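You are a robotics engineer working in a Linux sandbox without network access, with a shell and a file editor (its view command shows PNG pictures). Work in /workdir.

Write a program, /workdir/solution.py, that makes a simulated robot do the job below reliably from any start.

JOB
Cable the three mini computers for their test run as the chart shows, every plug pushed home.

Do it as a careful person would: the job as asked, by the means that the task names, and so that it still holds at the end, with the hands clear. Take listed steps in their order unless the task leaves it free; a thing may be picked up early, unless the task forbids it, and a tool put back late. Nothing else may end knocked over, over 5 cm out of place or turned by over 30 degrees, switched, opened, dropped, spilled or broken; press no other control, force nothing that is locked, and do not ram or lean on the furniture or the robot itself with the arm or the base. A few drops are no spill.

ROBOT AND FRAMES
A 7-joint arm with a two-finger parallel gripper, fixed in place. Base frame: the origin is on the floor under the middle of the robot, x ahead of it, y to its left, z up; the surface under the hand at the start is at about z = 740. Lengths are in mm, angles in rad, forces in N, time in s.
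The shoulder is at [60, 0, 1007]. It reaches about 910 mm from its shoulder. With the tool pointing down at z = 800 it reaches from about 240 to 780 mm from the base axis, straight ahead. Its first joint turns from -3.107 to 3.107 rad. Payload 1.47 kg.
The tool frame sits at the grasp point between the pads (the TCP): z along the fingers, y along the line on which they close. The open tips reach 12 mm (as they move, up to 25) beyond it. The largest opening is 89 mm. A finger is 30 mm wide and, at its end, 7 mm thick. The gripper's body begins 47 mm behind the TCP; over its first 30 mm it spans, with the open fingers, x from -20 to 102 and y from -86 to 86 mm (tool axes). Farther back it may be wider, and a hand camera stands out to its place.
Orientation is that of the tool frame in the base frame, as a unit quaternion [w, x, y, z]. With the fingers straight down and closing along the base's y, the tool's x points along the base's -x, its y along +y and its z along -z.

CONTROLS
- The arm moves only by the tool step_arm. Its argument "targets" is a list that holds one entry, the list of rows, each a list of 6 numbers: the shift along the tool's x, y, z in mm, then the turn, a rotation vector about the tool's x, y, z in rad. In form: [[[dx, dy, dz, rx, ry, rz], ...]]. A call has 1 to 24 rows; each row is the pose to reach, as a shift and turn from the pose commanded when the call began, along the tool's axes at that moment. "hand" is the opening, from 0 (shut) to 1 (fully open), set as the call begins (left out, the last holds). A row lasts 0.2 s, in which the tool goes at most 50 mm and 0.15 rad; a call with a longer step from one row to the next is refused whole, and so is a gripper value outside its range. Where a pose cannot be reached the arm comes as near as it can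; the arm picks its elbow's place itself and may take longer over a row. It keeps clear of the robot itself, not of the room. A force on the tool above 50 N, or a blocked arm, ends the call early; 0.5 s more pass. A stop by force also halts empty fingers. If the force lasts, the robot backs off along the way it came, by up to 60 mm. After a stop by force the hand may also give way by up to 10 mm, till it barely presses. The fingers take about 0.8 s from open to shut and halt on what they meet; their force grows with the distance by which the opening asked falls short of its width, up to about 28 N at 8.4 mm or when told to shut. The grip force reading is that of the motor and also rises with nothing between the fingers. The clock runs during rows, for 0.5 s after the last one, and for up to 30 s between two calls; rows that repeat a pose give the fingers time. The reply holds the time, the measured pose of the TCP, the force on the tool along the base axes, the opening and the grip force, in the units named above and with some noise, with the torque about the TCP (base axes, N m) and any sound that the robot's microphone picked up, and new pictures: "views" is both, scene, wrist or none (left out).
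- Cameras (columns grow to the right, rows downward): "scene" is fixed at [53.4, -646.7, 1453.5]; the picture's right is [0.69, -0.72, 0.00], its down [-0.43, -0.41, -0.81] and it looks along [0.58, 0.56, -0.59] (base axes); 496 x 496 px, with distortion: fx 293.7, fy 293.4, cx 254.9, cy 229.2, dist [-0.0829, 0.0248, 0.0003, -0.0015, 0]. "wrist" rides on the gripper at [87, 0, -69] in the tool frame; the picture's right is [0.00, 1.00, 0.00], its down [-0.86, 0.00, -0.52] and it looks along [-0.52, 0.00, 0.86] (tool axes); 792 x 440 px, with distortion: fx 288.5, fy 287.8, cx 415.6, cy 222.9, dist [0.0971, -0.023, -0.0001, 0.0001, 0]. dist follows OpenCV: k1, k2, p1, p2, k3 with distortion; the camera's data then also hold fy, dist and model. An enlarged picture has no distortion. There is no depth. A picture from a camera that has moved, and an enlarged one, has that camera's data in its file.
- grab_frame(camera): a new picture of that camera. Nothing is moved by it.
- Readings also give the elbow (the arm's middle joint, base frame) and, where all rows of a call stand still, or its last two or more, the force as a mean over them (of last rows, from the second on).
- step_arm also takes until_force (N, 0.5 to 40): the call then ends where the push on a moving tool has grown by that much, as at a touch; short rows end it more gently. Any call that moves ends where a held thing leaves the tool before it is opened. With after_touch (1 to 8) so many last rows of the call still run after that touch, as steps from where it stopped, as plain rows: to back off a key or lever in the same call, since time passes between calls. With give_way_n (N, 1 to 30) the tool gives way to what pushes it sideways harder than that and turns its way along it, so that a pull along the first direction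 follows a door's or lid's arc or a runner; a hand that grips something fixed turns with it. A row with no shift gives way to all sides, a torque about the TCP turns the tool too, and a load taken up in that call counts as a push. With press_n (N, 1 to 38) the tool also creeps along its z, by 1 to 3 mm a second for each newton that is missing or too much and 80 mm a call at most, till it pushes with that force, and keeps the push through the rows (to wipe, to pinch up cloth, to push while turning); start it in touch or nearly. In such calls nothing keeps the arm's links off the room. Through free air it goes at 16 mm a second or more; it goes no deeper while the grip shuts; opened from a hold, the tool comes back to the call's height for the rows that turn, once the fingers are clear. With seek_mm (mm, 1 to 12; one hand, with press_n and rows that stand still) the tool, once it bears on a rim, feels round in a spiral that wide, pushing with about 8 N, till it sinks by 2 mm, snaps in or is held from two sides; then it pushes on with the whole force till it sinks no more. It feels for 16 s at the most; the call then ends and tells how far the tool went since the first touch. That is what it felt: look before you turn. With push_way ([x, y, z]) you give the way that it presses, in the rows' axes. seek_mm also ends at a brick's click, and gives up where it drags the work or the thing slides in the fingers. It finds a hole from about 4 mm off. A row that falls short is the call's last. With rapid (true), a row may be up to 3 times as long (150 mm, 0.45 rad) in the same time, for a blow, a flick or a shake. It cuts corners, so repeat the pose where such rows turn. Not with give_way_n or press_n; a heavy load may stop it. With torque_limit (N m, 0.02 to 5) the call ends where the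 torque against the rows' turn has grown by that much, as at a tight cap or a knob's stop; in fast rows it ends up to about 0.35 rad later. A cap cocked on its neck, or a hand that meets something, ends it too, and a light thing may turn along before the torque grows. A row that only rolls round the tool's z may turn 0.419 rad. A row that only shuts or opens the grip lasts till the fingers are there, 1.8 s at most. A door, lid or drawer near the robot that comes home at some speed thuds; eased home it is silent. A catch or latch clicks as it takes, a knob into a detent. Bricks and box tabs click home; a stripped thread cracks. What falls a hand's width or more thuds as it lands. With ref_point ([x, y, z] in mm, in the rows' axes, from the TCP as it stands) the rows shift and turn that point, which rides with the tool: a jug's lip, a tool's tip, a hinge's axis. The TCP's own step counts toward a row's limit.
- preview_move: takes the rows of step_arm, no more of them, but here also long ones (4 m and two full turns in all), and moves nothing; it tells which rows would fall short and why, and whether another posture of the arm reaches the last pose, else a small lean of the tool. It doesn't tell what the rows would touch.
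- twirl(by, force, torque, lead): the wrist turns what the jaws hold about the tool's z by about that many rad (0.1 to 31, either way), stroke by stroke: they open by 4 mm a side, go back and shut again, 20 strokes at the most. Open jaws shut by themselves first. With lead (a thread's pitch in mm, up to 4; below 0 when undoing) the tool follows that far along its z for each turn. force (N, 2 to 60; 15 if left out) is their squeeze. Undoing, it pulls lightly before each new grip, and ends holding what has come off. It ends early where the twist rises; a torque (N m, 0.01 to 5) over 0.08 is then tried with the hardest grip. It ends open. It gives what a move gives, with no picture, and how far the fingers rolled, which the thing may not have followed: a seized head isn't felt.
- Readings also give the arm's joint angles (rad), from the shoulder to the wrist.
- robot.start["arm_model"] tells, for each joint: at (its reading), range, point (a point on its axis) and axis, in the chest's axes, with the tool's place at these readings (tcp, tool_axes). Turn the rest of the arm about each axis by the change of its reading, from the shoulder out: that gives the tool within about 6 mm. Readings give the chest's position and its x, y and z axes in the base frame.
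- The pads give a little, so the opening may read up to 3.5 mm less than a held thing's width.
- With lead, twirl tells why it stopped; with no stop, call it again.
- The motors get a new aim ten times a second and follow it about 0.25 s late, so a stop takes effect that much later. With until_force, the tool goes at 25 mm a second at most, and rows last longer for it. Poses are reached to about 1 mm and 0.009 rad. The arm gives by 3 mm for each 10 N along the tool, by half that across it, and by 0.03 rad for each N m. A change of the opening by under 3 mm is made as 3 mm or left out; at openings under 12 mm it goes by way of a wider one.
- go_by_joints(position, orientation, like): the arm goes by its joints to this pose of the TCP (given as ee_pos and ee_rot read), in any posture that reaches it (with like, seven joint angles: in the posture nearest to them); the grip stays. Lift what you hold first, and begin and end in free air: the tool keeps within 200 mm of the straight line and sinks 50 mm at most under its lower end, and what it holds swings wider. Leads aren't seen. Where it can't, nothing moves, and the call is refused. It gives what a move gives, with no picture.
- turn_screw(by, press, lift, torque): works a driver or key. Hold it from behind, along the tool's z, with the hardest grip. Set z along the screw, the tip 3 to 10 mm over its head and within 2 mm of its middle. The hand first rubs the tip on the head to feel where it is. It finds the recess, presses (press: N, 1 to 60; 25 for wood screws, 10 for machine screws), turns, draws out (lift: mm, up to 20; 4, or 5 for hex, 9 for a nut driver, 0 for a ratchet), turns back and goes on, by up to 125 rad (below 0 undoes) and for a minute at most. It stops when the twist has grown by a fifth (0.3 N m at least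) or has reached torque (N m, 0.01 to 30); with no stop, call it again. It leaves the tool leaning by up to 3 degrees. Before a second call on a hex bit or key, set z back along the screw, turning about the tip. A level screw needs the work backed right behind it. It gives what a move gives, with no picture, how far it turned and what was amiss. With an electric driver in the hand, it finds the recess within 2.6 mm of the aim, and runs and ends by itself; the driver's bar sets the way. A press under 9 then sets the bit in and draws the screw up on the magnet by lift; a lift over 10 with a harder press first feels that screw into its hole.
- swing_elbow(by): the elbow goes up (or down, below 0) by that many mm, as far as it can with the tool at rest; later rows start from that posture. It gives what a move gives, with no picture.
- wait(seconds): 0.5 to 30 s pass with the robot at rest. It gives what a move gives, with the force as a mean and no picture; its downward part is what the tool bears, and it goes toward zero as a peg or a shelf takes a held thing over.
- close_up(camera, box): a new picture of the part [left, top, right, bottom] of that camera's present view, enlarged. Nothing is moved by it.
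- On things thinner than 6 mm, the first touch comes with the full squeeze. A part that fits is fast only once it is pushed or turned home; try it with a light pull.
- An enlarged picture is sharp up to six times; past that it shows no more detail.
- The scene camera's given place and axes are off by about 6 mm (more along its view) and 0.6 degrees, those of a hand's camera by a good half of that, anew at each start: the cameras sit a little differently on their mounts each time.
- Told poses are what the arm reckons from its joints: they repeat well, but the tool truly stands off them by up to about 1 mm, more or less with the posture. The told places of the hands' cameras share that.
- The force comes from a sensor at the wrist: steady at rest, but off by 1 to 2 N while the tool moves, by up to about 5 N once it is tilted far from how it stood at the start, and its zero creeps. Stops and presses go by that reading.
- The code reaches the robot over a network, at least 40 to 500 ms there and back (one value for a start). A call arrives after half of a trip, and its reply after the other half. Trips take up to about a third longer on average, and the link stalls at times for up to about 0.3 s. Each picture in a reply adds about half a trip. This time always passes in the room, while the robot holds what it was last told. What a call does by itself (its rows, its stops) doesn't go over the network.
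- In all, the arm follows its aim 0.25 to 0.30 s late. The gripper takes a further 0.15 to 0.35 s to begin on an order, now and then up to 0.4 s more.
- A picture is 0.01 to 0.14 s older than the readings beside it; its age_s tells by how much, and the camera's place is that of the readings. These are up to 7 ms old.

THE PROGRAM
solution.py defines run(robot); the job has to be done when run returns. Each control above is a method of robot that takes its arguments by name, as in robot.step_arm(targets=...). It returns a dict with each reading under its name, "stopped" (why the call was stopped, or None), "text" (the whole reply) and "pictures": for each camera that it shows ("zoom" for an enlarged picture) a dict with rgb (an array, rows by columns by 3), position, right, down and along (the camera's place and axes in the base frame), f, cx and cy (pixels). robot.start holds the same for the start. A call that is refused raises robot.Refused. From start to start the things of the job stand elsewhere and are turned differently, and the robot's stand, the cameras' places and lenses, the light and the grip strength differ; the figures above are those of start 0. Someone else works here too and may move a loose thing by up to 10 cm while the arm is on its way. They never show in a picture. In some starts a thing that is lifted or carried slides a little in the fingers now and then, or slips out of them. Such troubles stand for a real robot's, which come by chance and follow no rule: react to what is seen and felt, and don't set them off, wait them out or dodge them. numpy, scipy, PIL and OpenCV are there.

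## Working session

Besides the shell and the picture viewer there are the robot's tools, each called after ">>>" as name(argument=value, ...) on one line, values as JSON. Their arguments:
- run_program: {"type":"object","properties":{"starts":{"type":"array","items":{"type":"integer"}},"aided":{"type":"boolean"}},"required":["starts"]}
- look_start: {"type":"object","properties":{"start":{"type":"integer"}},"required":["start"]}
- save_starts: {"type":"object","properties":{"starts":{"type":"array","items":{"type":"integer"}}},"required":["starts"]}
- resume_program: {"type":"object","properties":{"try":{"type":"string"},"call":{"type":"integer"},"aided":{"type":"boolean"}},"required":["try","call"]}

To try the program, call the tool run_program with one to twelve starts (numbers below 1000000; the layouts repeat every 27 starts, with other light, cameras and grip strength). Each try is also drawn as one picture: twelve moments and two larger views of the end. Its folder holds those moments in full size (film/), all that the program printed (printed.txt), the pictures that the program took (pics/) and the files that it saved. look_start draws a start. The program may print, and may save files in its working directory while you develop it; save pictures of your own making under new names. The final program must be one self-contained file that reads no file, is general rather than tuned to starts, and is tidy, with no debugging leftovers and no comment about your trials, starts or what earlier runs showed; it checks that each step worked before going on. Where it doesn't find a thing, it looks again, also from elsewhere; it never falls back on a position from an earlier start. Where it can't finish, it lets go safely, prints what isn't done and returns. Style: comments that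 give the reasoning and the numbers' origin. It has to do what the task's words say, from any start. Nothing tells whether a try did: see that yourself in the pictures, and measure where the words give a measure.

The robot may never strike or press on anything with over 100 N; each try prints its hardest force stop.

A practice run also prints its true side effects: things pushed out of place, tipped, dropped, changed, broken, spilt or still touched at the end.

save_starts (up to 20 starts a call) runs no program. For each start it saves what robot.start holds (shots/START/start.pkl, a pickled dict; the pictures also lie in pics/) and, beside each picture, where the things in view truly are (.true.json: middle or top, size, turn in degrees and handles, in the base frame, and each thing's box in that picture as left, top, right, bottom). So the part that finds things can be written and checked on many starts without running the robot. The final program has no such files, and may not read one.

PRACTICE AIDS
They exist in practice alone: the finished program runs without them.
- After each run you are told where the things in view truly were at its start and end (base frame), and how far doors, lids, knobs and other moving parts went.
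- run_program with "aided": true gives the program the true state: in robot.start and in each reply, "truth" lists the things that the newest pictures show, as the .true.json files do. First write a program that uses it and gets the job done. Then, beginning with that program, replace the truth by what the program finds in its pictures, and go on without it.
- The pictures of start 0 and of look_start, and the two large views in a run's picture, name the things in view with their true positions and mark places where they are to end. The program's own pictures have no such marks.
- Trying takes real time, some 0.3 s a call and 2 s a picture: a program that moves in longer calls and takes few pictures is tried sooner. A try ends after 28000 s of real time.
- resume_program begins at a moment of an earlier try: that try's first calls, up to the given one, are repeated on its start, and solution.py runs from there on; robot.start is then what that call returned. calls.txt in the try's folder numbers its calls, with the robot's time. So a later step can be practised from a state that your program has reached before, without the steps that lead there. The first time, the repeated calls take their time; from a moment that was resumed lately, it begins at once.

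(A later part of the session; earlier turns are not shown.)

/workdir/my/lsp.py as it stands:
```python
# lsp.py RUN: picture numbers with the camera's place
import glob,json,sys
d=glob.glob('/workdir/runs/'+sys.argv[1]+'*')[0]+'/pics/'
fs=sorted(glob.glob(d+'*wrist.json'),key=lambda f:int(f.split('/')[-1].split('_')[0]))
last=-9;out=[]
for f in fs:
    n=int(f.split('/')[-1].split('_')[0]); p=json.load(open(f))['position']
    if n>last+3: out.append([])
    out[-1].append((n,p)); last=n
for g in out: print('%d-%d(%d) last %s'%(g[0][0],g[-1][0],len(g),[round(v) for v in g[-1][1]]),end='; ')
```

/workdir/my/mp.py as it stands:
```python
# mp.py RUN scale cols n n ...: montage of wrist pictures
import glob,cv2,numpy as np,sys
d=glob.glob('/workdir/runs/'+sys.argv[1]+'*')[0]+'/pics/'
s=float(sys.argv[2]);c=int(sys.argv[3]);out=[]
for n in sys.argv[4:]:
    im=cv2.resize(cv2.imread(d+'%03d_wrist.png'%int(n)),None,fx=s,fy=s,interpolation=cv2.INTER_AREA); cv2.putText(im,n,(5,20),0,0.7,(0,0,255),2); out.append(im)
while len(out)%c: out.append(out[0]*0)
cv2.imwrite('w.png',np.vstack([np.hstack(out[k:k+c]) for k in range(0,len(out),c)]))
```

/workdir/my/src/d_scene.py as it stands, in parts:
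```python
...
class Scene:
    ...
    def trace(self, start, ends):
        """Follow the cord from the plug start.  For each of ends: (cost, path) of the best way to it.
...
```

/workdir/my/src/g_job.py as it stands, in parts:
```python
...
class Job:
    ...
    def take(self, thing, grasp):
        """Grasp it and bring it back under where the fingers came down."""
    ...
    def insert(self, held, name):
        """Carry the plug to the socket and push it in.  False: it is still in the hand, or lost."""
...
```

>>> run_program(starts=[131,136,158,163,150,154,173])

```text
start 131: the program ran to its end; ended at 3332 s after 1097 calls; force stops 0; side effects: none; picture: runs/041_start131/film.png
truly, at the start (base frame, mm): yellow video lead middle [451.0, 334.0, 744.0]; yellow video plug middle [562.0, 407.0, 746.0], turned -64.0 degrees; yellow video plug middle [572.0, 366.0, 746.0], turned -63.0 degrees; red network lead middle [432.0, 263.0, 745.0]; red network plug middle [547.0, 276.0, 746.0], turned -96.0 degrees; red network plug middle [555.0, 237.0, 746.0], turned -93.0 degrees; green network lead middle [488.0, 143.0, 743.0]; green network plug middle [603.0, 168.0, 746.0], turned -80.0 degrees; green network plug middle [611.0, 127.0, 746.0], turned -80.0 degrees; blue network lead middle [432.0, 32.0, 743.0]; blue network plug middle [529.0, 104.0, 746.0], turned -64.0 degrees; blue network plug middle [548.0, 66.0, 746.0], turned -63.0 degrees; black power lead middle [417.0, -55.0, 743.0]; black power plug middle [525.0, -3.0, 746.0], turned -75.0 degrees; black power plug middle [536.0, -44.0, 746.0], turned -75.0 degrees; black power lead middle [401.0, -150.0, 743.0]
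truly, at the end (base frame, mm): yellow video lead middle [371.0, 268.0, 747.0]; yellow video plug middle [438.0, 118.0, 750.0], turned 72.0 degrees; yellow video plug middle [452.0, 458.0, 746.0], turned 152.0 degrees; red network lead middle [554.0, 285.0, 765.0]; red network plug middle [667.0, 348.0, 788.0], turned -89.0 degrees; red network plug middle [667.0, 221.0, 788.0], turned -91.0 degrees; green network lead middle [564.0, 209.0, 767.0]; green network plug middle [667.0, 312.0, 788.0], turned -89.0 degrees; green network plug middle [667.0, 94.0, 788.0], turned -91.0 degrees; blue network lead middle [586.0, 122.0, 774.0]; blue network plug middle [667.0, 276.0, 788.0], turned -89.0 degrees; blue network plug middle [667.0, -32.0, 788.0], turned -91.0 degrees; black power lead middle [586.0, -7.0, 774.0]; black power plug middle [665.0, 149.0, 788.0], turned -89.0 degrees; black power plug middle [665.0, -163.0, 788.0], turned -91.0 degrees; black power lead middle [565.0, -88.0, 767.0]
Not done: MONITOR VIDEO to GREEN VIDEO
calls 1097 clock 3331.9 survey_all@93 survey_all@157 survey_all@221 pull_out@238 pull_out@257 take-fail@274 flip@274 pick-fail@274 flip@317 survey_all@347 survey_all@414 pull_out@455 pull_out@503 survey_all@519 pull_out@543 insert-fail@585 put_down@590 pull_out@596 insert-fail@608 tip@608 put_down@615 survey_all@630 pull_out@645 survey_all@659 insert-fail@687 tip@687 put_down@694 survey_all@708 insert-fail@732 tip@732 put_down@739 survey_all@755 put_down@790 pull_out@790 survey_all@804 flip@833 pull_out@870 take-fail@884 pull_out@884 pick-fail@891 pull_out@908 survey_all@922 insert-fail@937 tip@937 put_down@944 insert-fail@956 tip@956 put_down@963 tip@976 put_down@983 pull_out@983 insert-fail@997 tip@997 put_down@1004 survey_all@1020 POP@1035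 draw_out@1035 put_down@1041 AFRESH@1041 survey_all@1055 insert-fail@1081 tip@1081 put_down@1088 END snaps=13@1088 black:A5,B5,C5

start 136: the program ran to its end; ended at 1364 s after 509 calls; force stops 0; side effects: none; picture: runs/041_start136/film.png
truly, at the start (base frame, mm): yellow video lead middle [420.0, 409.0, 743.0]; yellow video plug middle [541.0, 456.0, 746.0], turned -78.0 degrees; yellow video plug middle [549.0, 414.0, 746.0], turned -78.0 degrees; red network lead middle [460.0, 283.0, 743.0]; red network plug middle [581.0, 276.0, 746.0], turned -103.0 degrees; red network plug middle [571.0, 235.0, 746.0], turned -103.0 degrees; green network lead middle [348.0, 158.0, 744.0]; green network plug middle [465.0, 185.0, 746.0], turned -89.0 degrees; green network plug middle [469.0, 146.0, 747.0], turned -86.0 degrees; blue network lead middle [408.0, 127.0, 744.0]; blue network plug middle [523.0, 87.0, 746.0], turned -119.0 degrees; blue network plug middle [500.0, 51.0, 746.0], turned -117.0 degrees; black power lead middle [424.0, -2.0, 743.0]; black power plug middle [544.0, -5.0, 746.0], turned -102.0 degrees; black power plug middle [535.0, -47.0, 746.0], turned -102.0 degrees; black power lead middle [429.0, -134.0, 743.0]
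truly, at the end (base frame, mm): yellow video lead middle [541.0, 242.0, 779.0]; yellow video plug middle [615.0, 425.0, 788.0], turned -88.0 degrees; yellow video plug middle [615.0, 58.0, 788.0], turned -90.0 degrees; red network lead middle [504.0, 284.0, 764.0]; red network plug middle [617.0, 348.0, 788.0], turned -89.0 degrees; red network plug middle [617.0, 221.0, 788.0], turned -91.0 degrees; green network lead middle [514.0, 204.0, 764.0]; green network plug middle [617.0, 312.0, 788.0], turned -89.0 degrees; green network plug middle [617.0, 95.0, 788.0], turned -91.0 degrees; blue network lead middle [536.0, 122.0, 774.0]; blue network plug middle [617.0, 276.0, 788.0], turned -89.0 degrees; blue network plug middle [617.0, -33.0, 788.0], turned -91.0 degrees; black power lead middle [515.0, -88.0, 764.0]; black power plug middle [615.0, 22.0, 788.0], turned -90.0 degrees; black power plug middle [615.0, -199.0, 788.0], turned -91.0 degrees; black power lead middle [540.0, -6.0, 775.0]
calls 509 clock 1364.2 survey_all@147 survey_all@216 insert-fail@338 put_down@343 pull_out@461 END snaps=14@502 black:A6,B5,C794

start 158: the program ran to its end; ended at 1543 s after 571 calls; force stops 0; side effects: none; picture: runs/041_start158/film.png
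truly, at the start (base frame, mm): yellow video lead middle [451.0, 334.0, 744.0]; yellow video plug middle [562.0, 407.0, 746.0], turned -64.0 degrees; yellow video plug middle [572.0, 366.0, 746.0], turned -63.0 degrees; red network lead middle [432.0, 263.0, 745.0]; red network plug middle [547.0, 276.0, 746.0], turned -96.0 degrees; red network plug middle [555.0, 237.0, 746.0], turned -93.0 degrees; green network lead middle [488.0, 143.0, 743.0]; green network plug middle [603.0, 168.0, 746.0], turned -80.0 degrees; green network plug middle [611.0, 127.0, 746.0], turned -80.0 degrees; blue network lead middle [432.0, 32.0, 743.0]; blue network plug middle [529.0, 104.0, 746.0], turned -64.0 degrees; blue network plug middle [548.0, 66.0, 746.0], turned -63.0 degrees; black power lead middle [417.0, -55.0, 743.0]; black power plug middle [525.0, -3.0, 746.0], turned -75.0 degrees; black power plug middle [536.0, -44.0, 746.0], turned -75.0 degrees; black power lead middle [401.0, -150.0, 743.0]
truly, at the end (base frame, mm): yellow video lead middle [612.0, 243.0, 788.0]; yellow video plug middle [665.0, 59.0, 788.0], turned -93.0 degrees; yellow video plug middle [665.0, 425.0, 788.0], turned -89.0 degrees; red network lead middle [554.0, 290.0, 764.0]; red network plug middle [667.0, 348.0, 788.0], turned -89.0 degrees; red network plug middle [667.0, 221.0, 788.0], turned -91.0 degrees; green network lead middle [564.0, 209.0, 765.0]; green network plug middle [667.0, 312.0, 788.0], turned -89.0 degrees; green network plug middle [667.0, 95.0, 788.0], turned -91.0 degrees; blue network lead middle [586.0, 122.0, 773.0]; blue network plug middle [667.0, 276.0, 788.0], turned -89.0 degrees; blue network plug middle [667.0, -32.0, 788.0], turned -91.0 degrees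; black power lead middle [587.0, -7.0, 775.0]; black power plug middle [665.0, -164.0, 788.0], turned -91.0 degrees; black power lead middle [565.0, -88.0, 767.0]; black power plug middle [665.0, 22.0, 788.0], turned -90.0 degrees
calls 571 clock 1542.9 survey_all@97 pull_out@215 pull_out@232 press_again@288 press_again@344 flip@384 survey_all@416 survey_all@482 pull_out@524 END snaps=14@562 black:A5,B5,C5

start 163: the program ran to its end; ended at 1373 s after 566 calls; force stops 0; side effects: none; picture: runs/041_start163/film.png
truly, at the start (base frame, mm): yellow video lead middle [420.0, 409.0, 743.0]; yellow video plug middle [541.0, 456.0, 746.0], turned -78.0 degrees; yellow video plug middle [549.0, 414.0, 746.0], turned -78.0 degrees; red network lead middle [460.0, 283.0, 743.0]; red network plug middle [581.0, 276.0, 746.0], turned -103.0 degrees; red network plug middle [571.0, 235.0, 746.0], turned -103.0 degrees; green network lead middle [348.0, 158.0, 744.0]; green network plug middle [465.0, 185.0, 746.0], turned -89.0 degrees; green network plug middle [469.0, 146.0, 747.0], turned -86.0 degrees; blue network lead middle [408.0, 127.0, 744.0]; blue network plug middle [523.0, 87.0, 746.0], turned -119.0 degrees; blue network plug middle [500.0, 51.0, 746.0], turned -117.0 degrees; black power lead middle [424.0, -2.0, 743.0]; black power plug middle [544.0, -5.0, 746.0], turned -102.0 degrees; black power plug middle [535.0, -47.0, 746.0], turned -102.0 degrees; black power lead middle [429.0, -134.0, 743.0]
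truly, at the end (base frame, mm): yellow video lead middle [540.0, 241.0, 780.0]; yellow video plug middle [615.0, 425.0, 788.0], turned -88.0 degrees; yellow video plug middle [615.0, 59.0, 788.0], turned -91.0 degrees; red network lead middle [504.0, 286.0, 764.0]; red network plug middle [617.0, 348.0, 788.0], turned -89.0 degrees; red network plug middle [617.0, 221.0, 788.0], turned -90.0 degrees; green network lead middle [513.0, 204.0, 766.0]; green network plug middle [617.0, 312.0, 788.0], turned -89.0 degrees; green network plug middle [617.0, 94.0, 788.0], turned -91.0 degrees; blue network lead middle [535.0, 122.0, 776.0]; blue network plug middle [617.0, 276.0, 788.0], turned -89.0 degrees; blue network plug middle [617.0, -32.0, 788.0], turned -91.0 degrees; black power lead middle [514.0, -88.0, 766.0]; black power plug middle [615.0, 22.0, 788.0], turned -89.0 degrees; black power plug middle [615.0, -199.0, 788.0], turned -91.0 degrees; black power lead middle [538.0, -6.0, 777.0]
calls 566 clock 1372.8 survey_all@145 survey_all@214 draw_out@351 press_again@351 pull_out@378 survey_all@425 pull_out@522 END snaps=14@557 black:A5,B5,C5

start 150: the program ran to its end; ended at 1699 s after 561 calls; force stops 0; side effects: none; picture: runs/041_start150/film.png
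truly, at the start (base frame, mm): yellow video lead middle [417.0, 254.0, 743.0]; yellow video plug middle [542.0, 286.0, 746.0], turned -85.0 degrees; yellow video plug middle [546.0, 244.0, 746.0], turned -85.0 degrees; red network lead middle [388.0, 112.0, 745.0]; red network plug middle [491.0, 177.0, 747.0], turned -69.0 degrees; red network plug middle [506.0, 136.0, 747.0], turned -66.0 degrees; green network lead middle [506.0, 138.0, 743.0]; green network plug middle [628.0, 137.0, 746.0], turned -99.0 degrees; green network plug middle [618.0, 96.0, 746.0], turned -104.0 degrees; blue network lead middle [485.0, 71.0, 743.0]; blue network plug middle [596.0, 30.0, 746.0], turned -123.0 degrees; blue network plug middle [579.0, -9.0, 746.0], turned -122.0 degrees; black power lead middle [511.0, -164.0, 743.0]; black power plug middle [624.0, -126.0, 746.0], turned -82.0 degrees; black power plug middle [630.0, -168.0, 746.0], turned -82.0 degrees; black power lead middle [482.0, -252.0, 743.0]
truly, at the end (base frame, mm): yellow video lead middle [591.0, 140.0, 781.0]; yellow video plug middle [665.0, 325.0, 788.0], turned -89.0 degrees; yellow video plug middle [665.0, -42.0, 788.0], turned -91.0 degrees; red network lead middle [554.0, 184.0, 765.0]; red network plug middle [667.0, 248.0, 788.0], turned -89.0 degrees; red network plug middle [667.0, 121.0, 788.0], turned -91.0 degrees; green network lead middle [564.0, 103.0, 764.0]; green network plug middle [667.0, 212.0, 788.0], turned -89.0 degrees; green network plug middle [667.0, -6.0, 788.0], turned -91.0 degrees; blue network lead middle [585.0, 22.0, 775.0]; blue network plug middle [667.0, 176.0, 788.0], turned -89.0 degrees; blue network plug middle [667.0, -133.0, 788.0], turned -91.0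 degrees; black power lead middle [586.0, -106.0, 774.0]; black power plug middle [665.0, 49.0, 788.0], turned -89.0 degrees; black power plug middle [665.0, -263.0, 788.0], turned -92.0 degrees; black power lead middle [565.0, -189.0, 766.0]
calls 561 clock 1698.6 survey_all@101 survey_all@169 pull_out@186 survey_all@251 pull_out@295 flip@312 pull_out@370 pull_out@420 pull_out@515 END snaps=14@552 black:A7,B6,C5

start 154: the program ran to its end; ended at 2102 s after 737 calls; force stops 0; side effects: none; picture: runs/041_start154/film.png
truly, at the start (base frame, mm): yellow video lead middle [423.0, 172.0, 743.0]; yellow video plug middle [512.0, 265.0, 746.0], turned -53.0 degrees; yellow video plug middle [537.0, 231.0, 746.0], turned -53.0 degrees; red network lead middle [357.0, 107.0, 745.0]; red network plug middle [447.0, 186.0, 746.0], turned -56.0 degrees; red network plug middle [464.0, 161.0, 747.0], turned -56.0 degrees; green network lead middle [414.0, 71.0, 744.0]; green network plug middle [534.0, 99.0, 746.0], turned -85.0 degrees; green network plug middle [533.0, 57.0, 746.0], turned -85.0 degrees; blue network lead middle [376.0, -12.0, 743.0]; blue network plug middle [491.0, -43.0, 746.0], turned -115.0 degrees; blue network plug middle [476.0, -82.0, 746.0], turned -116.0 degrees; black power lead middle [323.0, -157.0, 743.0]; black power plug middle [441.0, -136.0, 746.0], turned -90.0 degrees; black power plug middle [441.0, -178.0, 746.0], turned -90.0 degrees; black power lead middle [335.0, -320.0, 743.0]
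truly, at the end (base frame, mm): yellow video lead middle [490.0, 91.0, 779.0]; yellow video plug middle [565.0, 275.0, 788.0], turned -89.0 degrees; yellow video plug middle [565.0, -91.0, 788.0], turned -91.0 degrees; red network lead middle [458.0, 113.0, 763.0]; red network plug middle [567.0, 197.0, 788.0], turned -88.0 degrees; red network plug middle [567.0, 71.0, 788.0], turned -90.0 degrees; green network lead middle [465.0, 51.0, 764.0]; green network plug middle [567.0, 161.0, 788.0], turned -88.0 degrees; blue network lead middle [487.0, -28.0, 772.0]; blue network plug middle [567.0, 126.0, 788.0], turned -89.0 degrees; blue network plug middle [567.0, -182.0, 788.0], turned -91.0 degrees; black power lead middle [489.0, -157.0, 773.0]; black power plug middle [565.0, -314.0, 787.0], turned -90.0 degrees; black power lead middle [470.0, -229.0, 765.0]; black power plug middle [565.0, -128.0, 788.0], turned -89.0 degrees; black power plug middle [565.0, -350.0, 788.0], turned -91.0 degrees
calls 737 clock 2101.4 survey_all@96 take-fail@138 pick-fail@138 pull_out@158 take-fail@175 pick-fail@175 pull_out@195 survey_all@209 pull_out@225 survey_all@273 pull_out@290 survey_all@364 pull_out@406 survey_all@503 survey_all@570 pull_out@609 flip@624 draw_out@664 put_down@669 press_again@669 take-fail@685 pull_out@685 flip@704 END snaps=14@730 black:A7,B6,A38

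start 173: the program ran to its end; ended at 1606 s after 574 calls; force stops 0; side effects: none; picture: runs/041_start173/film.png
truly, at the start (base frame, mm): yellow video lead middle [389.0, 256.0, 743.0]; yellow video plug middle [516.0, 229.0, 746.0], turned -111.0 degrees; yellow video plug middle [500.0, 190.0, 746.0], turned -111.0 degrees; red network lead middle [464.0, 153.0, 743.0]; red network plug middle [584.0, 169.0, 746.0], turned -92.0 degrees; red network plug middle [582.0, 127.0, 746.0], turned -92.0 degrees; green network lead middle [407.0, 40.0, 743.0]; green network plug middle [528.0, 35.0, 746.0], turned -103.0 degrees; green network plug middle [519.0, -6.0, 746.0], turned -103.0 degrees; blue network lead middle [412.0, -105.0, 743.0]; blue network plug middle [532.0, -99.0, 746.0], turned -97.0 degrees; blue network plug middle [527.0, -140.0, 746.0], turned -97.0 degrees; black power lead middle [490.0, -157.0, 743.0]; black power plug middle [609.0, -152.0, 746.0], turned -125.0 degrees; black power plug middle [585.0, -186.0, 746.0], turned -125.0 degrees; black power lead middle [444.0, -230.0, 745.0]
truly, at the end (base frame, mm): yellow video lead middle [591.0, 91.0, 778.0]; yellow video plug middle [665.0, 275.0, 788.0], turned -89.0 degrees; yellow video plug middle [665.0, -92.0, 788.0], turned -91.0 degrees; red network lead middle [554.0, 135.0, 764.0]; red network plug middle [667.0, 198.0, 788.0], turned -90.0 degrees; red network plug middle [667.0, 71.0, 788.0], turned -90.0 degrees; green network lead middle [564.0, 54.0, 765.0]; green network plug middle [667.0, 162.0, 788.0], turned -89.0 degrees; green network plug middle [667.0, -55.0, 788.0], turned -90.0 degrees; blue network lead middle [587.0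, -27.0, 773.0]; blue network plug middle [667.0, 126.0, 788.0], turned -89.0 degrees; blue network plug middle [667.0, -182.0, 788.0], turned -91.0 degrees; black power lead middle [571.0, -254.0, 770.0]; black power plug middle [665.0, -128.0, 788.0], turned -90.0 degrees; black power plug middle [665.0, -350.0, 788.0], turned -90.0 degrees; black power lead middle [596.0, -156.0, 768.0]
calls 574 clock 1606.3 survey_all@93 survey_all@160 survey_all@294 survey_all@360 flip@376 put_down@425 pull_out@425 flip@453 survey_all@482 pull_out@497 flip@543 END snaps=14@567 black:A8,B6,A606
```

```bash
cd /workdir/my; cp final_v17.py ../solution.py; python3 st.py 041_start131 215 1100 | cut -c1-170 | grep -v "black\|ALL [0-9]"
```

```text
221 == MONITOR VIDEO-GREEN VIDEO
229 near <yellow [575 412 746] y53 s0> <yellow [595 395 746] y37 s0> n87
229   opt  (11.34, <yellow [575 412 746] y53 s0>, MONITOR VIDEO, 0, <grasp c9 b21 (5, 5) t0 shallowFLIP e[-36 0]>)
234   take <yellow [453 268 743] y44 s0>, <grasp c-0 b0 (10, 10) t0 e[0 0]> 
238   pull_out  True
238 == MONITOR VIDEO-GREEN VIDEO
246 near <yellow [553 376 746] y54 s0> <yellow [578 365 748] y27 s0> n86
246   opt  (9.06, <yellow [553 376 746] y54 s0>, MONITOR VIDEO, 0, <grasp c6 b18 (5, 5) t0 shallowFLIP e[-36 0]>)
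253   take <yellow [436 248 748] y52 s0>, <grasp c0 b0 (10, 10) t0 e[0 0]> 
257   pull_out  True
257 == MONITOR VIDEO-GREEN VIDEO
265 near <yellow [536 357 746] y52 s0> <yellow [542 330 746] y9 s0> n86
265   opt  (12.26, <yellow [536 357 746] y52 s0>, MONITOR VIDEO, 0, <grasp c10 b14 (6, 2) t0 shallowFLIP e[-36 0]>)
274   take <yellow [536 357 746] y52 s0>, <grasp c10 b14 (6, 2) t0 shallowFLIP e[-36 0]> FAIL
274 == RED 12V-HUB A
301   insert  True
303 == RED 12V-HUB A
329   insert  True
347 == GREEN 12V-HUB B
372   insert  True
374 == GREEN 12V-HUB B
398   insert  True
414 == BLUE 12V-HUB C
438   insert  True
440 == BLUE 12V-HUB C
455   pull_out  True
455 == BLUE 12V-HUB C
484   insert  True
486 == MONITOR VIDEO-GREEN VIDEO
494 near <yellow [538 358 746] y52 s0> <yellow [546 331 746] y7 s0> n86
494   opt  (11.40, <yellow [538 358 746] y52 s0>, MONITOR VIDEO, 0, <grasp c9 b14 (6, 2) t0 shallowFLIP e[-25 25]>)
499   take <yellow [404 248 749] y35 s0>, <grasp c-1 b0 (10, 10) t0 e[0 0]> 
503   pull_out  True
519 ALL <yellow [509 337 746] y60 s0> <yellow [513 305 750] y2 p-3 r-16 s0> n87
519 == MONITOR VIDEO-GREEN VIDEO
527 near <yellow [509 338 746] y60 s0> <yellow [513 302 750] y-7 s0 SIDE> n87
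533 near <yellow [509 337 746] y60 s0> <yellow [513 305 750] y2 p-2 r-21 s0> n87
533   opt  (9.28, <yellow [509 337 746] y60 s0>, MONITOR VIDEO, 0, <grasp c6 b6 (6, 2) t0 shallowFLIP e[0 36]>)
533   buried
538   take <yellow [338 281 743] y-3 s0>, <grasp c-1 b0 (10, 10) t0 e[0 0]> 
543   pull_out  True
543 == MONITOR VIDEO-GREEN VIDEO
549 near <yellow [508 301 746] y10 s0> <yellow [502 273 748] y13 p1 r-14 s0> n87
549   opt  (7.66, <yellow [502 273 748] y13 p1 r-14 s0>, GREEN VIDEO, -1, <grasp c4 b18 (5, 5) t0 shallow e[-17 -17]>)
557   take <yellow [502 273 748] y13 p0 r-14 s0>, <grasp c4 b18 (5, 5) t0 shallow e[-17 -17]> 
585   insert  False
590   put_down  None
590 == MONITOR VIDEO-GREEN VIDEO
596 near <yellow [487 312 746] y80 s0> <yellow [616 189 757] y145 p-11 r-18 s0 SIDE> n2
596   opt  (9.94, <yellow [616 189 757] y145 p-11 r-18 s0 SIDE>, GREEN VIDEO, 1, <grasp c4 b10 (2.5, 2.5) t0 e[-8 8]>)
596   buried
596   pull_out  False
607   take <yellow [615 189 757] y141 p-19 r-21 s0 SIDE>, <grasp c4 b10 (2.5, 2.5) t0 e[-8 8]> 
608   insert  False
615   put_down  None
630 ALL <yellow [500 322 746] y31 s0> <yellow [473 112 751] y58 p1 r-18 s0 SIDE> n2
630 == MONITOR VIDEO-GREEN VIDEO
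636 near <yellow [500 322 746] y32 s0> <yellow [473 113 752] y59 p2 r-16 s0 SIDE> n2
636   opt  (8.30, <yellow [473 113 752] y59 p2 r-16 s0 SIDE>, GREEN VIDEO, 1, <grasp c2 b10 (5, 5) t0 e[0 0]>)
641   take <yellow [433 81 748] y-13 s0>, <grasp c-0 b0 (10, 10) t0 e[0 0]> 
645   pull_out  True
659 ALL <yellow [499 325 746] y50 s0> <yellow [520 48 751] y35 p1 r-23 s0 SIDE> n2
659 == MONITOR VIDEO-GREEN VIDEO
667 near <yellow [499 325 746] y49 s0> <yellow [519 49 751] y37 p1 r-20 s0 SIDE> n2
673 near <yellow [499 325 746] y49 s0> <yellow [520 49 752] y38 p3 r-16 s0 SIDE> n2
679 near <yellow [499 325 746] y49 s0> <yellow [520 49 752] y38 p3 r-14 s0 SIDE> n2
679   opt  (8.28, <yellow [520 49 752] y38 p3 r-14 s0 SIDE>, GREEN VIDEO, 1, <grasp c2 b21 (5, 5) t0 e[0 0]>)
686   take <yellow [520 49 752] y35 p2 r-24 s0 SIDE>, <grasp c2 b21 (5, 5) t0 e[0 0]> 
687   insert  False
694   put_down  None
708 ALL <yellow [485 320 746] y74 s0> <yellow [477 -18 750] y10 s0 SIDE> n2
708 == MONITOR VIDEO-GREEN VIDEO
714 near <yellow [485 320 746] y75 s0> <yellow [478 -18 750] y10 s0 SIDE> n2
720 near <yellow [484 320 746] y75 s0> <yellow [478 -18 750] y9 s0 SIDE> n2
726 near <yellow [485 320 746] y75 s0> <yellow [478 -18 750] y11 s0 SIDE> n2
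726   opt  (6.19, <yellow [478 -18 750] y11 s0 SIDE>, GREEN VIDEO, -1, <grasp c0 b6 (5, 5) t0 e[0 0]>)
731   take <yellow [478 -18 750] y11 s0 SIDE>, <grasp c0 b6 (5, 5) t0 e[0 0]> 
732   insert  False
739   put_down  None
755 ALL <yellow [444 258 746] y86 s0> <yellow [440 -94 751] y1 p1 r-14 s0 SIDE> n2
755 == MONITOR VIDEO-GREEN VIDEO
763 near <yellow [444 257 746] y87 s0> <yellow [440 -93 751] y2 p2 r-16 s0 SIDE> n2
769 near <yellow [444 257 746] y86 s0> <yellow [440 -93 751] y1 p0 r-14 s0 SIDE> n2
775 near <yellow [444 257 746] y86 s0> <yellow [441 -93 751] y2 p2 r-13 s0 SIDE> n2
775   opt  (4.76, <yellow [444 257 746] y86 s0>, MONITOR VIDEO, 0, <grasp c1 b6 (5, 5) t0 FLIP e[0 24]>)
785   take <yellow [444 257 746] y86 s0>, <grasp c1 b6 (5, 5) t0 e[17 17]> 
790   put_down  None
790   pull_out  True
804 ALL <yellow [442 181 746] y66 s0> <yellow [444 -94 750] y29 s0 SIDE> n2
804 == MONITOR VIDEO-GREEN VIDEO
810 near <yellow [442 181 746] y67 s0> <yellow [444 -94 751] y30 s0 SIDE> n2
816 near <yellow [443 181 746] y66 s0> <yellow [444 -94 751] y31 s0 SIDE> n2
822 near <yellow [443 181 746] y66 s0> <yellow [444 -94 751] y30 s0 SIDE> n2
822   opt  (5.30, <yellow [443 181 746] y66 s0>, MONITOR VIDEO, 0, <grasp c2 b6 (5, 5) t0 FLIP e[0 36]>)
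832   take <yellow [443 181 746] y66 s0>, <grasp c2 b6 (5, 5) t0 FLIP e[0 36]> 
841   insert  True
843 == MONITOR VIDEO-GREEN VIDEO
851 near <MONITOR VIDEO> <yellow [478 144 751] y-42 s0> n2
859 near <MONITOR VIDEO> <yellow [478 143 752] y-46 p1 r-28 s0 SIDE> n2
859   opt  (9.76, <yellow [478 143 752] y-46 p1 r-28 s0 SIDE>, GREEN VIDEO, -1, <grasp c5 b10 (5, 5) t0 e[0 0]>)
866   take <yellow [452 190 751] y90 s0>, <grasp c-1 b0 (10, 10) t0 e[0 0]> 
870   pull_out  True
870 == MONITOR VIDEO-GREEN VIDEO
878 near <MONITOR VIDEO> <yellow [410 134 752] y-71 p1 r24 s0> n2
878   opt  (7.00, <yellow [410 134 752] y-71 p1 r24 s0>, GREEN VIDEO, -1, <grasp c5 b6 (5, 5) t0 e[25 25]>)
884   take <yellow [410 134 752] y-71 p1 r24 s0>, <grasp c1 b6 (5, 5) t0 e[25 25]> FAIL
884   pull_out  True
884 == MONITOR VIDEO-GREEN VIDEO
890 near <MONITOR VIDEO> <yellow [408 135 753] y-72 p3 r-30 s0 SIDE> n2
890   opt  (15.90, <yellow [408 135 753] y-72 p3 r-30 s0 SIDE>, GREEN VIDEO, -1, <grasp c11 b21 (5, 5) t0 e[8 8]>)
891 == MONITOR VIDEO-GREEN VIDEO
897 near <MONITOR VIDEO> <yellow [409 135 753] y-71 p3 r26 s0> n2
897   opt  (11.01, <yellow [409 135 753] y-71 p3 r26 s0>, GREEN VIDEO, -1, <grasp c9 b6 (5, 5) t0 e[-0 -36]>)
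904   take <yellow [403 190 752] y77 s0>, <grasp c-1 b0 (10, 10) t0 e[0 0]> 
908   pull_out  True
922 ALL <MONITOR VIDEO> <yellow [432 194 750] y-46 s0> n2
922 == MONITOR VIDEO-GREEN VIDEO
928 near <MONITOR VIDEO> <yellow [432 194 751] y-46 s0> n2
928   opt  (2.90, <yellow [432 194 751] y-46 s0>, GREEN VIDEO, -1, <grasp c1 b6 (5, 5) t0 e[17 -17]>)
936   take <yellow [432 194 751] y-46 s0>, <grasp c1 b6 (5, 5) t0 e[17 -17]> 
937   insert  False
944   put_down  None
944 == MONITOR VIDEO-GREEN VIDEO
950 near <MONITOR VIDEO> <yellow [477 118 752] y-37 s0> n2
950   opt  (1.16, <yellow [477 118 752] y-37 s0>, GREEN VIDEO, -1, <grasp c0 b6 (5, 5) t0 e[0 0]>)
955   take <yellow [477 118 752] y-37 s0>, <grasp c0 b6 (5, 5) t0 e[0 0]> 
956   insert  False
963   put_down  None
963 == MONITOR VIDEO-GREEN VIDEO
971 near <MONITOR VIDEO> <yellow [525 117 751] y-18 p0 r-17 s0 SIDE> n2
971   opt  (4.14, <yellow [525 117 751] y-18 p0 r-17 s0 SIDE>, GREEN VIDEO, -1, <grasp c0 b6 (5, 5) t0 e[0 0]>)
976   take <yellow [525 117 751] y-18 p0 r-17 s0 SIDE>, <grasp c0 b6 (5, 5) t0 e[0 0]> 
983   put_down  None
983   pull_out  True
983 == MONITOR VIDEO-GREEN VIDEO
991 near <MONITOR VIDEO> <yellow [501 102 750] y-23 s0 SIDE> n2
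991   opt  (4.03, <yellow [501 102 750] y-23 s0 SIDE>, GREEN VIDEO, -1, <grasp c0 b6 (5, 5) t0 e[0 0]>)
996   take <yellow [501 102 750] y-23 s0 SIDE>, <grasp c0 b6 (5, 5) t0 e[0 0]> 
997   insert  False
1004   put_down  None
1020 ALL <MONITOR VIDEO> <yellow [442 124 750] y-29 s0 SIDE> n83
1020 == MONITOR VIDEO-GREEN VIDEO
1028 near <MONITOR VIDEO> <yellow [442 124 750] y-30 s0 SIDE> n2
1028   opt  (4.34, <yellow [442 124 750] y-30 s0 SIDE>, GREEN VIDEO, -1, <grasp c0 b6 (5, 5) t0 e[0 0]>)
1035   draw_out  (<yellow
1041   put_down  None
1055 ALL <yellow [504 390 750] y26 s0 SIDE> <yellow [440 114 750] y27 s0 SIDE> n84
1055 == MONITOR VIDEO-GREEN VIDEO
1063 near <yellow [504 391 750] y28 s0 SIDE> <yellow [440 115 750] y28 s0 SIDE> n83
1069 near <yellow [504 391 750] y28 s0 SIDE> <yellow [441 115 750] y28 s0 SIDE> n84
1075 near <yellow [503 390 750] y27 s0 SIDE> <yellow [441 115 750] y28 s0 SIDE> n84
1075   opt  (4.33, <yellow [503 390 750] y27 s0 SIDE>, MONITOR VIDEO, -1, <grasp c0 b6 (5, 5) t0 e[0 0]>)
1080   take <yellow [504 390 750] y26 s0 SIDE>, <grasp c0 b6 (5, 5) t0 e[0 0]> 
1081   insert  False
1088   put_down  None
```

```bash
cd /workdir/my; python3 lsp.py 041_start131; ls /workdir/runs/041_start131/pics | grep png | sed 's/_wrist.png//' | awk '$1>235 && $1<300 || $1>540 && $1<740' | tr '\n' ' '; cat pic.py; grep -n "#5[5-9][0-9] " /workdir/runs/041_start131/trace.txt | cut -d: -f2- | cut -c7-150 | head -42
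```

```text
0-20(13) last [335, -58, 968]; 25-50(18) last [438, 288, 908]; 73-81(7) last [524, 271, 908]; 107-113(6) last [344, 73, 968]; 117-123(6) last [344, -67, 967]; 127-134(7) last [496, 151, 908]; 155-162(7) last [530, 201, 908]; 182-187(6) last [344, 73, 969]; 191-207(13) last [431, 58, 908]; 226-232(7) last [521, 161, 908]; 253-258(6) last [345, 73, 968]; 262-267(6) last [345, -66, 969]; 271-277(7) last [382, 198, 907]; 289-294(6) last [496, 318, 968]; 298-298(1) last [374, 170, 907]; 310-318(7) last [503, 368, 944]; 328-336(7) last [432, -70, 908]; 356-365(7) last [545, 19, 941]; 388-393(6) last [345, -68, 968]; 397-412(13) last [419, -166, 908]; 431-438(7) last [487, -165, 908]; 459-472(12) last [345, 73, 968]; 476-482(7) last [384, -267, 909]; 500-507(7) last [459, -234, 908]; 516-522(7) last [439, -227, 909]; 550-557(7) last [321, 193, 909]; 568-597(25) last [237, 288, 909]; 608-614(7) last [368, 229, 915]; 656-661(6) last [414, 146, 968]; 665-665(1) last [670, 155, 936]; 683-704(19) last [335, 104, 908]; 713-750(31) last [417, -28, 907]; 763-796(31) last [374, -38, 911]; 812-849(31) last [452, 169, 908]; 862-897(31) last [449, 236, 940]; 919-935(13) last [450, 91, 909]; 946-952(7) last [399, 263, 911]; 958-974(14) last [378, 93, 907]; 983-1004(19) last [375, 253, 911]; 1020-1026(7) last [388, 185, 910]; 1041-1047(7) last [423, 151, 911]; 1062-1068(7) last [402, 144, 910]; 1083-1104(18) last [383, 31, 968]; 1119-1153(31) last [385, 332, 897]; 1169-1174(6) last [480, -291, 968]; 253 254 255 256 257 258 262 263 264 265 266 267 271 272 273 274 275 276 277 289 290 291 292 293 294 298 550 551 552 553 554 555 557 568 569 570 571 572 573 576 577 578 579 580 582 585 586 587 588 589 590 591 592 593 594 595 596 597 608 609 610 611 612 613 614 656 657 658 659 660 661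 665 683 684 685 686 687 688 691 692 693 694 695 696 697 698 699 700 701 703 704 713 714 715 716 717 718 721 722 723 724 725 726 729 730 731 733 734 735 736 737 738 739 # pic.py RUN n n n.. : wrist pictures of these calls (or the next that has one) -> w.png
import sys,glob,pickle,cv2,numpy as np
d=glob.glob('/workdir/runs/'+sys.argv[1]+'*')[0]; want=sorted(map(int,sys.argv[2:])); f=open(d+'/log.pkl','rb'); n=-1; ims=[]
while want:
    name,kw,r=pickle.load(f); n+=1
    if n>=want[0] and r['pictures'].get('wrist'):
        im=cv2.imdecode(r['pictures']['wrist']['rgb'],1)[...,::-1].copy(); cv2.putText(im,str(n),(5,20),0,0.7,(0,0,255),2); ims.append(im); want.pop(0)
while len(ims)%2: ims.append(ims[0]*0)
cv2.imwrite('w.png',np.vstack([np.hstack(ims[k:k+2]) for k in range(0,len(ims),2)]))
#550 1606s step {'hand': 1.0} [458.2, 249.7, 854.5] F [0.0, 1.2, -0.6] op 88.8 j 0.258 -2.721  
#551 1608s step {'hand': np.float64(0.35)} [458.3, 249.8, 854.6] F [0.1, 1.1, -0.6] op 31.4 j 0.258 -2.721  
#552 1612s step {'until_force': 5.0} [463.5, 252.0, 788.1] F [-0.2, 1.3, -0.9] op 31.4 j 0.278 -2.644  
#553 1614s step {'until_force': 5.0} [481.0, 269.5, 788.3] F [-0.2, 1.2, -0.7] op 31.4 j 0.295 -2.627  
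#554 1616s step {'until_force': 4} [481.9, 268.9, 773.6] F [-0.2, 1.2, -0.2] op 31.4 j 0.302 -2.611  
#555 1618s step {'hand': 0.0} [481.7, 268.7, 773.6] F [-0.3, 1.0, -0.4] op 22.1 j 0.3 -2.611  
#556 1619s step {'until_force': 5.0} [482.3, 269.2, 779.3] F [-0.3, 0.9, -1.0] op 22.1 j 0.297 -2.618  
#557 1620s step {'until_force': 5.0} [464.3, 251.8, 779.3] F [-0.1, 1.1, -0.9] op 22.1 j 0.269 -2.634  
#558 1624s step {'until_force': 5.0} [464.2, 252.0, 857.0] F [-0.1, 1.1, -1.0] op 22.1 j 0.225 -2.728  
#559 1635s step {'until_force': 5.0} [626.8, 58.8, 851.3] F [-0.4, 1.6, -1.0] op 22.1 j 0.0 -2.99  
#560 1638s step {'until_force': 5.0} [627.5, 58.8, 812.8] F [0.0, 1.0, -0.8] op 22.1 j 0.0 -2.979  
#561 1639s step {'until_force': 5.0} [627.6, 58.9, 814.0] F [-0.2, 1.1, -0.8] op 22.1 j 0.002 -2.971  
#562 1640s step {'until_force': 5.0} [626.5, 58.5, 813.6] F [-0.2, 1.1, -0.8] op 22.1 j -0.002 -2.979  
#563 1642s step {'until_force': 3.5} [637.3, 58.8, 813.7] F [-0.7, 1.2, -0.7] op 22.1 j -0.002 -2.979  stopped in row 10: the force on the tool 
#564 1644s step {} [637.8, 59.1, 814.2] F [-8.2, 0.5, -1.4] op 21.4 j -0.002 -2.981  
#565 1646s step {} [638.4, 59.0, 814.9] F [-15.0, 1.1, -0.5] op 21.4 j -0.005 -2.986  
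#566 1648s step {} [637.6, 60.5, 813.8] F [-2.9, -3.6, 0.0] op 21.4 j 0.009 -2.953  
#567 1649s step {} [637.6, 60.1, 813.7] F [-1.7, -1.2, -0.6] op 21.4 j 0.002 -2.965  
#568 1651s step {} [638.1, 59.8, 814.6] F [-8.6, 1.6, -1.6] op 21.4 j -0.007 -2.979  
#569 1652s step {} [638.3, 59.7, 815.2] F [-16.6, 1.3, -0.2] op 21.4 j -0.007 -2.981  
#570 1654s step {} [640.6, 59.8, 817.6] F [-20.8, 1.1, 0.2] op 21.4 j -0.009 -2.981  
#571 1655s step {} [643.8, 59.8, 821.0] F [-26.0, 1.6, 2.1] op 21.4 j -0.007 -2.979  
#572 1657s step {} [655.0, 60.2, 833.8] F [-15.4, 2.2, 5.9] op 21.1 j -0.007 -2.983  
#573 1659s step {} [661.9, 59.2, 838.5] F [-9.2, 0.8, -2.0] op 21.1 j -0.009 -2.986  
#574 1660s step {} [666.0, 58.9, 841.7] F [-11.4, 1.8, 0.3] op 20.8 j -0.009 -2.988  
#575 1662s step {} [670.4, 59.1, 844.1] F [-8.8, 1.9, -2.5] op 20.8 j -0.009 -2.988  
#576 1664s step {} [674.1, 58.8, 845.4] F [-8.6, 1.3, -2.4] op 20.8 j -0.007 -2.988  
#577 1665s step {} [675.6, 58.9, 846.0] F [-12.6, 1.7, -1.4] op 20.8 j -0.009 -2.99  
#578 1666s step {} [676.6, 58.8, 846.2] F [-18.5, 0.8, -1.0] op 20.8 j -0.007 -2.99  
#579 1668s step {} [683.5, 58.3, 852.1] F [-12.7, 1.9, 0.4] op 20.8 j -0.009 -2.995  
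#580 1669s step {} [690.0, 57.8, 858.5] F [-8.6, 1.1, 1.1] op 20.8 j -0.009 -2.995  
#581 1671s step {} [697.7, 56.2, 863.6] F [-1.4, 1.7, -0.5] op 20.8 j -0.009 -2.997  
#582 1672s step {} [697.4, 64.7, 863.7] F [0.0, 1.2, -1.1] op 20.8 j 0.003 -2.979  
#583 1678s step {'until_force': 6} [650.1, 64.4, 863.2] F [0.3, 1.3, -0.8] op 20.8 j -0.014 -2.969  
#584 1681s step {'until_force': 6} [626.6, 64.7, 864.4] F [0.3, 1.2, -0.9] op 20.8 j -0.023 -2.965  
#585 1683s step {'until_force': 5.0} [627.0, 58.0, 852.0] F [0.3, 1.3, -0.9] op 20.8 j -0.031 -2.974  
#586 1693s step {'until_force': 5.0} [418.1, 177.6, 851.9] F [0.3, 1.2, -0.8] op 20.8 j 0.152 -2.658  
#587 1697s step {'until_force': 4} [418.2, 178.2, 792.2] F [-0.1, 1.4, -0.4] op 20.8 j 0.145 -2.557  stopped in row 2: the force on the tool cha
#588 1698s step {'until_force': 4} [418.3, 178.2, 792.1] F [-0.1, 1.3, -0.4] op 20.8 j 0.145 -2.557  stopped in row 3: the force on the tool cha
#589 1699s step {'hand': np.float64(0.35)} [418.3, 178.2, 792.0] F [0.0, 1.3, -0.6] op 30.7 j 0.145 -2.557  
#590 1703s step {'until_force': 5.0} [412.3, 177.6, 859.9] F [0.3, 1.3, -1.1] op 30.7 j 0.162 -2.667  
#591 1706s step {'hand': 1.0} [524.8, 295.5, 878.9] F [0.2, 1.1, -0.4] op 88.8 j 0.257 -2.564  
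```

```bash
cd /workdir/my; python3 mp.py 041_start131 0.66 3 272 276 312 610 614 658 700 731 734 1023 1064 1150; cat > drift.py <<'P'
# drift.py globs: sideways drift of the hand while pushing in insert()
import re,glob,sys,numpy as np
rows=[]
for f in sorted(sum((glob.glob('/workdir/runs/'+g+'*/trace.txt') for g in sys.argv[1:]),[])):
    seq=None; grasp=''
    for l in open(f):
        m=re.match(r'\s+#(\d+) \d+s step (\{.*?\}) (\[.*?\]) F (\[.*?\]) op (\S+)',l)
        if m:
            p=np.array(eval(m[3])); F=np.array(eval(m[4]))
            if "'until_force': 3.5" in m[2] or 'seek' in m[2]: seq=[]; p0=p; n=int(m[1]); snap=False; seek='seek' in m[2]
            elif seq is not None and m[2]=='{}' and not snap:
                seq.append((p-p0,F)); snap='snap' in l
        elif l.startswith('take('): grasp=l[6:9]+re.search(r'<grasp \S+( .*?) e\[',l)[1]; seq=None
        elif l.startswith('insert(') and seq:
            d=np.array([s[0] for s in seq]); rows.append((abs(d[:,2]).max(),abs(d[:,1]).max(),d[-1,0],snap,'True' in l[-14:],-min(s[1][0] for s in seq),f.split('/')[-2],n,grasp,seek)); seq=None
z=np.array([r[0] for r in rows]); s=np.array([r[3] for r in rows]); print(len(rows),'snapped z pct',np.percentile(z[s],[50,90,99,100]),'y',np.percentile([r[1] for r in rows if r[3]],[50,90,99,100]))
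for r in sorted(rows,key=lambda r:r[0]):
    if r[0]>3.5 or not r[3]: print('z%.1f y%.1f x%.0f snap%d ok%d F%.0f %s@%d %s %s'%(*r[:9],'seek'*r[9]))
P
python3 drift.py 03 04
```

```text
628 snapped z pct [1.    1.5   2.408 5.4  ] y [0.5 1.3 2.  3.1]
z0.2 y7.3 x-0 snap0 ok0 F-0 038_start328@413 gre b6 (5, 5) t0.08 shallow seek
z0.5 y5.6 x-1 snap0 ok0 F1 035_start102@415 blu b6 (5, 5) t0.08  seek
z1.0 y0.5 x6 snap0 ok1 F37 036_start220@149 blu b6 (5, 5) t0.24  
z1.0 y0.8 x6 snap0 ok1 F37 038_start355@97 blu b6 (5, 5) t0.24  
z1.1 y0.7 x6 snap0 ok1 F38 037_start220@91 blu b6 (5, 5) t0.24  
z1.2 y0.6 x7 snap0 ok1 F37 035_start156@264 blu b6 (5, 5) t0.32 FLIP 
z1.2 y0.8 x8 snap0 ok1 F37 036_start247@141 blu b6 (5, 5) t0.32  
z1.2 y1.1 x9 snap0 ok1 F35 037_start220@43 blu b6 (5, 5) t0.24  
z1.2 y1.1 x12 snap0 ok1 F35 035_start102@144 gre b6 (5, 5) t0.08  
z1.2 y5.0 x-0 snap0 ok0 F4 035_start247@850 blu b6 (5, 5) t0.08 shallow seek
z1.2 y0.7 x6 snap0 ok1 F37 038_start301@70 blu b6 (5, 5) t0.24  
z1.3 y0.5 x7 snap0 ok1 F36 036_start274@46 blu b6 (5, 5) t0.08  
z1.4 y1.0 x6 snap0 ok1 F37 035_start274@158 gre b6 (5, 5) t0.40  
z1.4 y1.3 x6 snap0 ok1 F36 037_start274@44 blu b6 (5, 5) t0.24  
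z1.5 y0.8 x8 snap0 ok1 F37 033_start88@268 blu b6 (5, 5) t0.32  
z1.5 y0.5 x8 snap0 ok1 F35 038_start301@552 gre b6 (5, 5) t0.24  
z1.5 y1.0 x7 snap0 ok1 F37 038_start328@78 blu b6 (5, 5) t0.32  
z1.6 y0.9 x8 snap0 ok1 F35 033_start90@107 gre b6 (5, 5) t0.08  
z1.6 y0.7 x12 snap0 ok1 F34 041_start158@310 yel b6 (5, 5) t0.08  
z2.1 y1.1 x6 snap0 ok1 F37 041_start158@251 yel b6 (5, 5) t0.24  
z2.3 y1.0 x5 snap0 ok1 F39 032_start166@534 bla b6 (5, 5) t0.32 FLIP 
z2.3 y0.7 x7 snap0 ok1 F35 036_start247@277 bla b6 (6, 2) t0.24  
z2.4 y1.3 x4 snap0 ok1 F38 033_start97@422 bla b6 (5, 5) t0.08  
z2.4 y0.4 x14 snap0 ok1 F41 035_start156@537 yel b6 (5, 5) t0.24  
z2.5 y1.7 x3 snap0 ok1 F38 035_start102@1046 yel b6 (6, 2) t0.08 shallow 
z2.7 y0.5 x4 snap0 ok1 F37 033_start91@322 bla b6 (5, 5) t0.08  
z2.8 y0.4 x3 snap0 ok1 F38 032_start78@271 red b6 (5, 5) t0.08  seek
z2.8 y1.0 x6 snap0 ok1 F35 033_start193@445 bla b6 (5, 5) t0.08  
z3.6 y1.0 x6 snap0 ok1 F37 041_start154@627 bla b6 (5, 5) t0.32 FLIP 
z3.9 y1.4 x8 snap1 ok1 F18 032_start80@497 bla b21 (5, 5) t0.40  
z3.9 y0.7 x13 snap1 ok1 F23 041_start150@71 gre b6 (5, 5) t0.08  
z4.3 y0.6 x14 snap1 ok1 F38 035_start127@78 gre b6 (5, 5) t0.08  
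z4.8 y1.9 x16 snap1 ok1 F28 041_start154@242 red b21 (5, 5) t0.40  
z5.1 y1.3 x17 snap0 ok1 F36 037_start220@597 red b10 (5, 5) t0.40  
z5.4 y0.8 x16 snap1 ok1 F37 035_start127@648 red b6 (5, 5) t0.08  
z6.0 y1.6 x6 snap0 ok1 F37 032_start77@356 yel b6 (5, 5) t0.32 shallowFLIP 
z7.4 y0.8 x17 snap0 ok1 F36 031_start92@136 bla b21 (6, 2) t0.24  
z7.4 y1.1 x14 snap0 ok1 F38 038_start301@378 bla b18 (5, 5) t0.40  
z8.1 y2.3 x28 snap0 ok1 F41 032_start166@282 blu b21 (6, 2) t0.40  seek
z9.7 y1.3 x18 snap0 ok1 F38 032_start81@203 yel b10 (5, 5) t0.40  
z10.1 y6.5 x22 snap0 ok0 F41 037_start220@526 bla b21 (5, 5) t0.40  
z10.1 y0.8 x20 snap0 ok1 F41 037_start274@327 gre b6 (5, 5) t0.32 FLIP 
z11.5 y1.9 x28 snap0 ok1 F38 032_start79@784 bla b21 (5, 5) t0.24 shallow 
z13.7 y0.8 x28 snap0 ok1 F37 035_start247@449 bla b21 (6, 2) t0.40  
z13.8 y3.4 x23 snap0 ok1 F22 041_start163@319 yel b14 (5, 5) t0.40  
z16.0 y6.0 x20 snap0 ok0 F20 032_start80@287 yel b14 (6, 2) t0.40  
z17.5 y5.3 x20 snap0 ok1 F33 036_start247@501 gre b6 (5, 5) t0.32 FLIP 
z18.6 y5.6 x24 snap0 ok0 F36 035_start109@311 yel b14 (5, 5) t0.40  
z43.8 y5.9 x60 snap0 ok0 F31 041_start136@313 yel b14 (5, 5) t0.40  
z50.0 y5.9 x60 snap0 ok0 F26 041_start131@563 yel b18 (5, 5) t0.08 shallow 
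```

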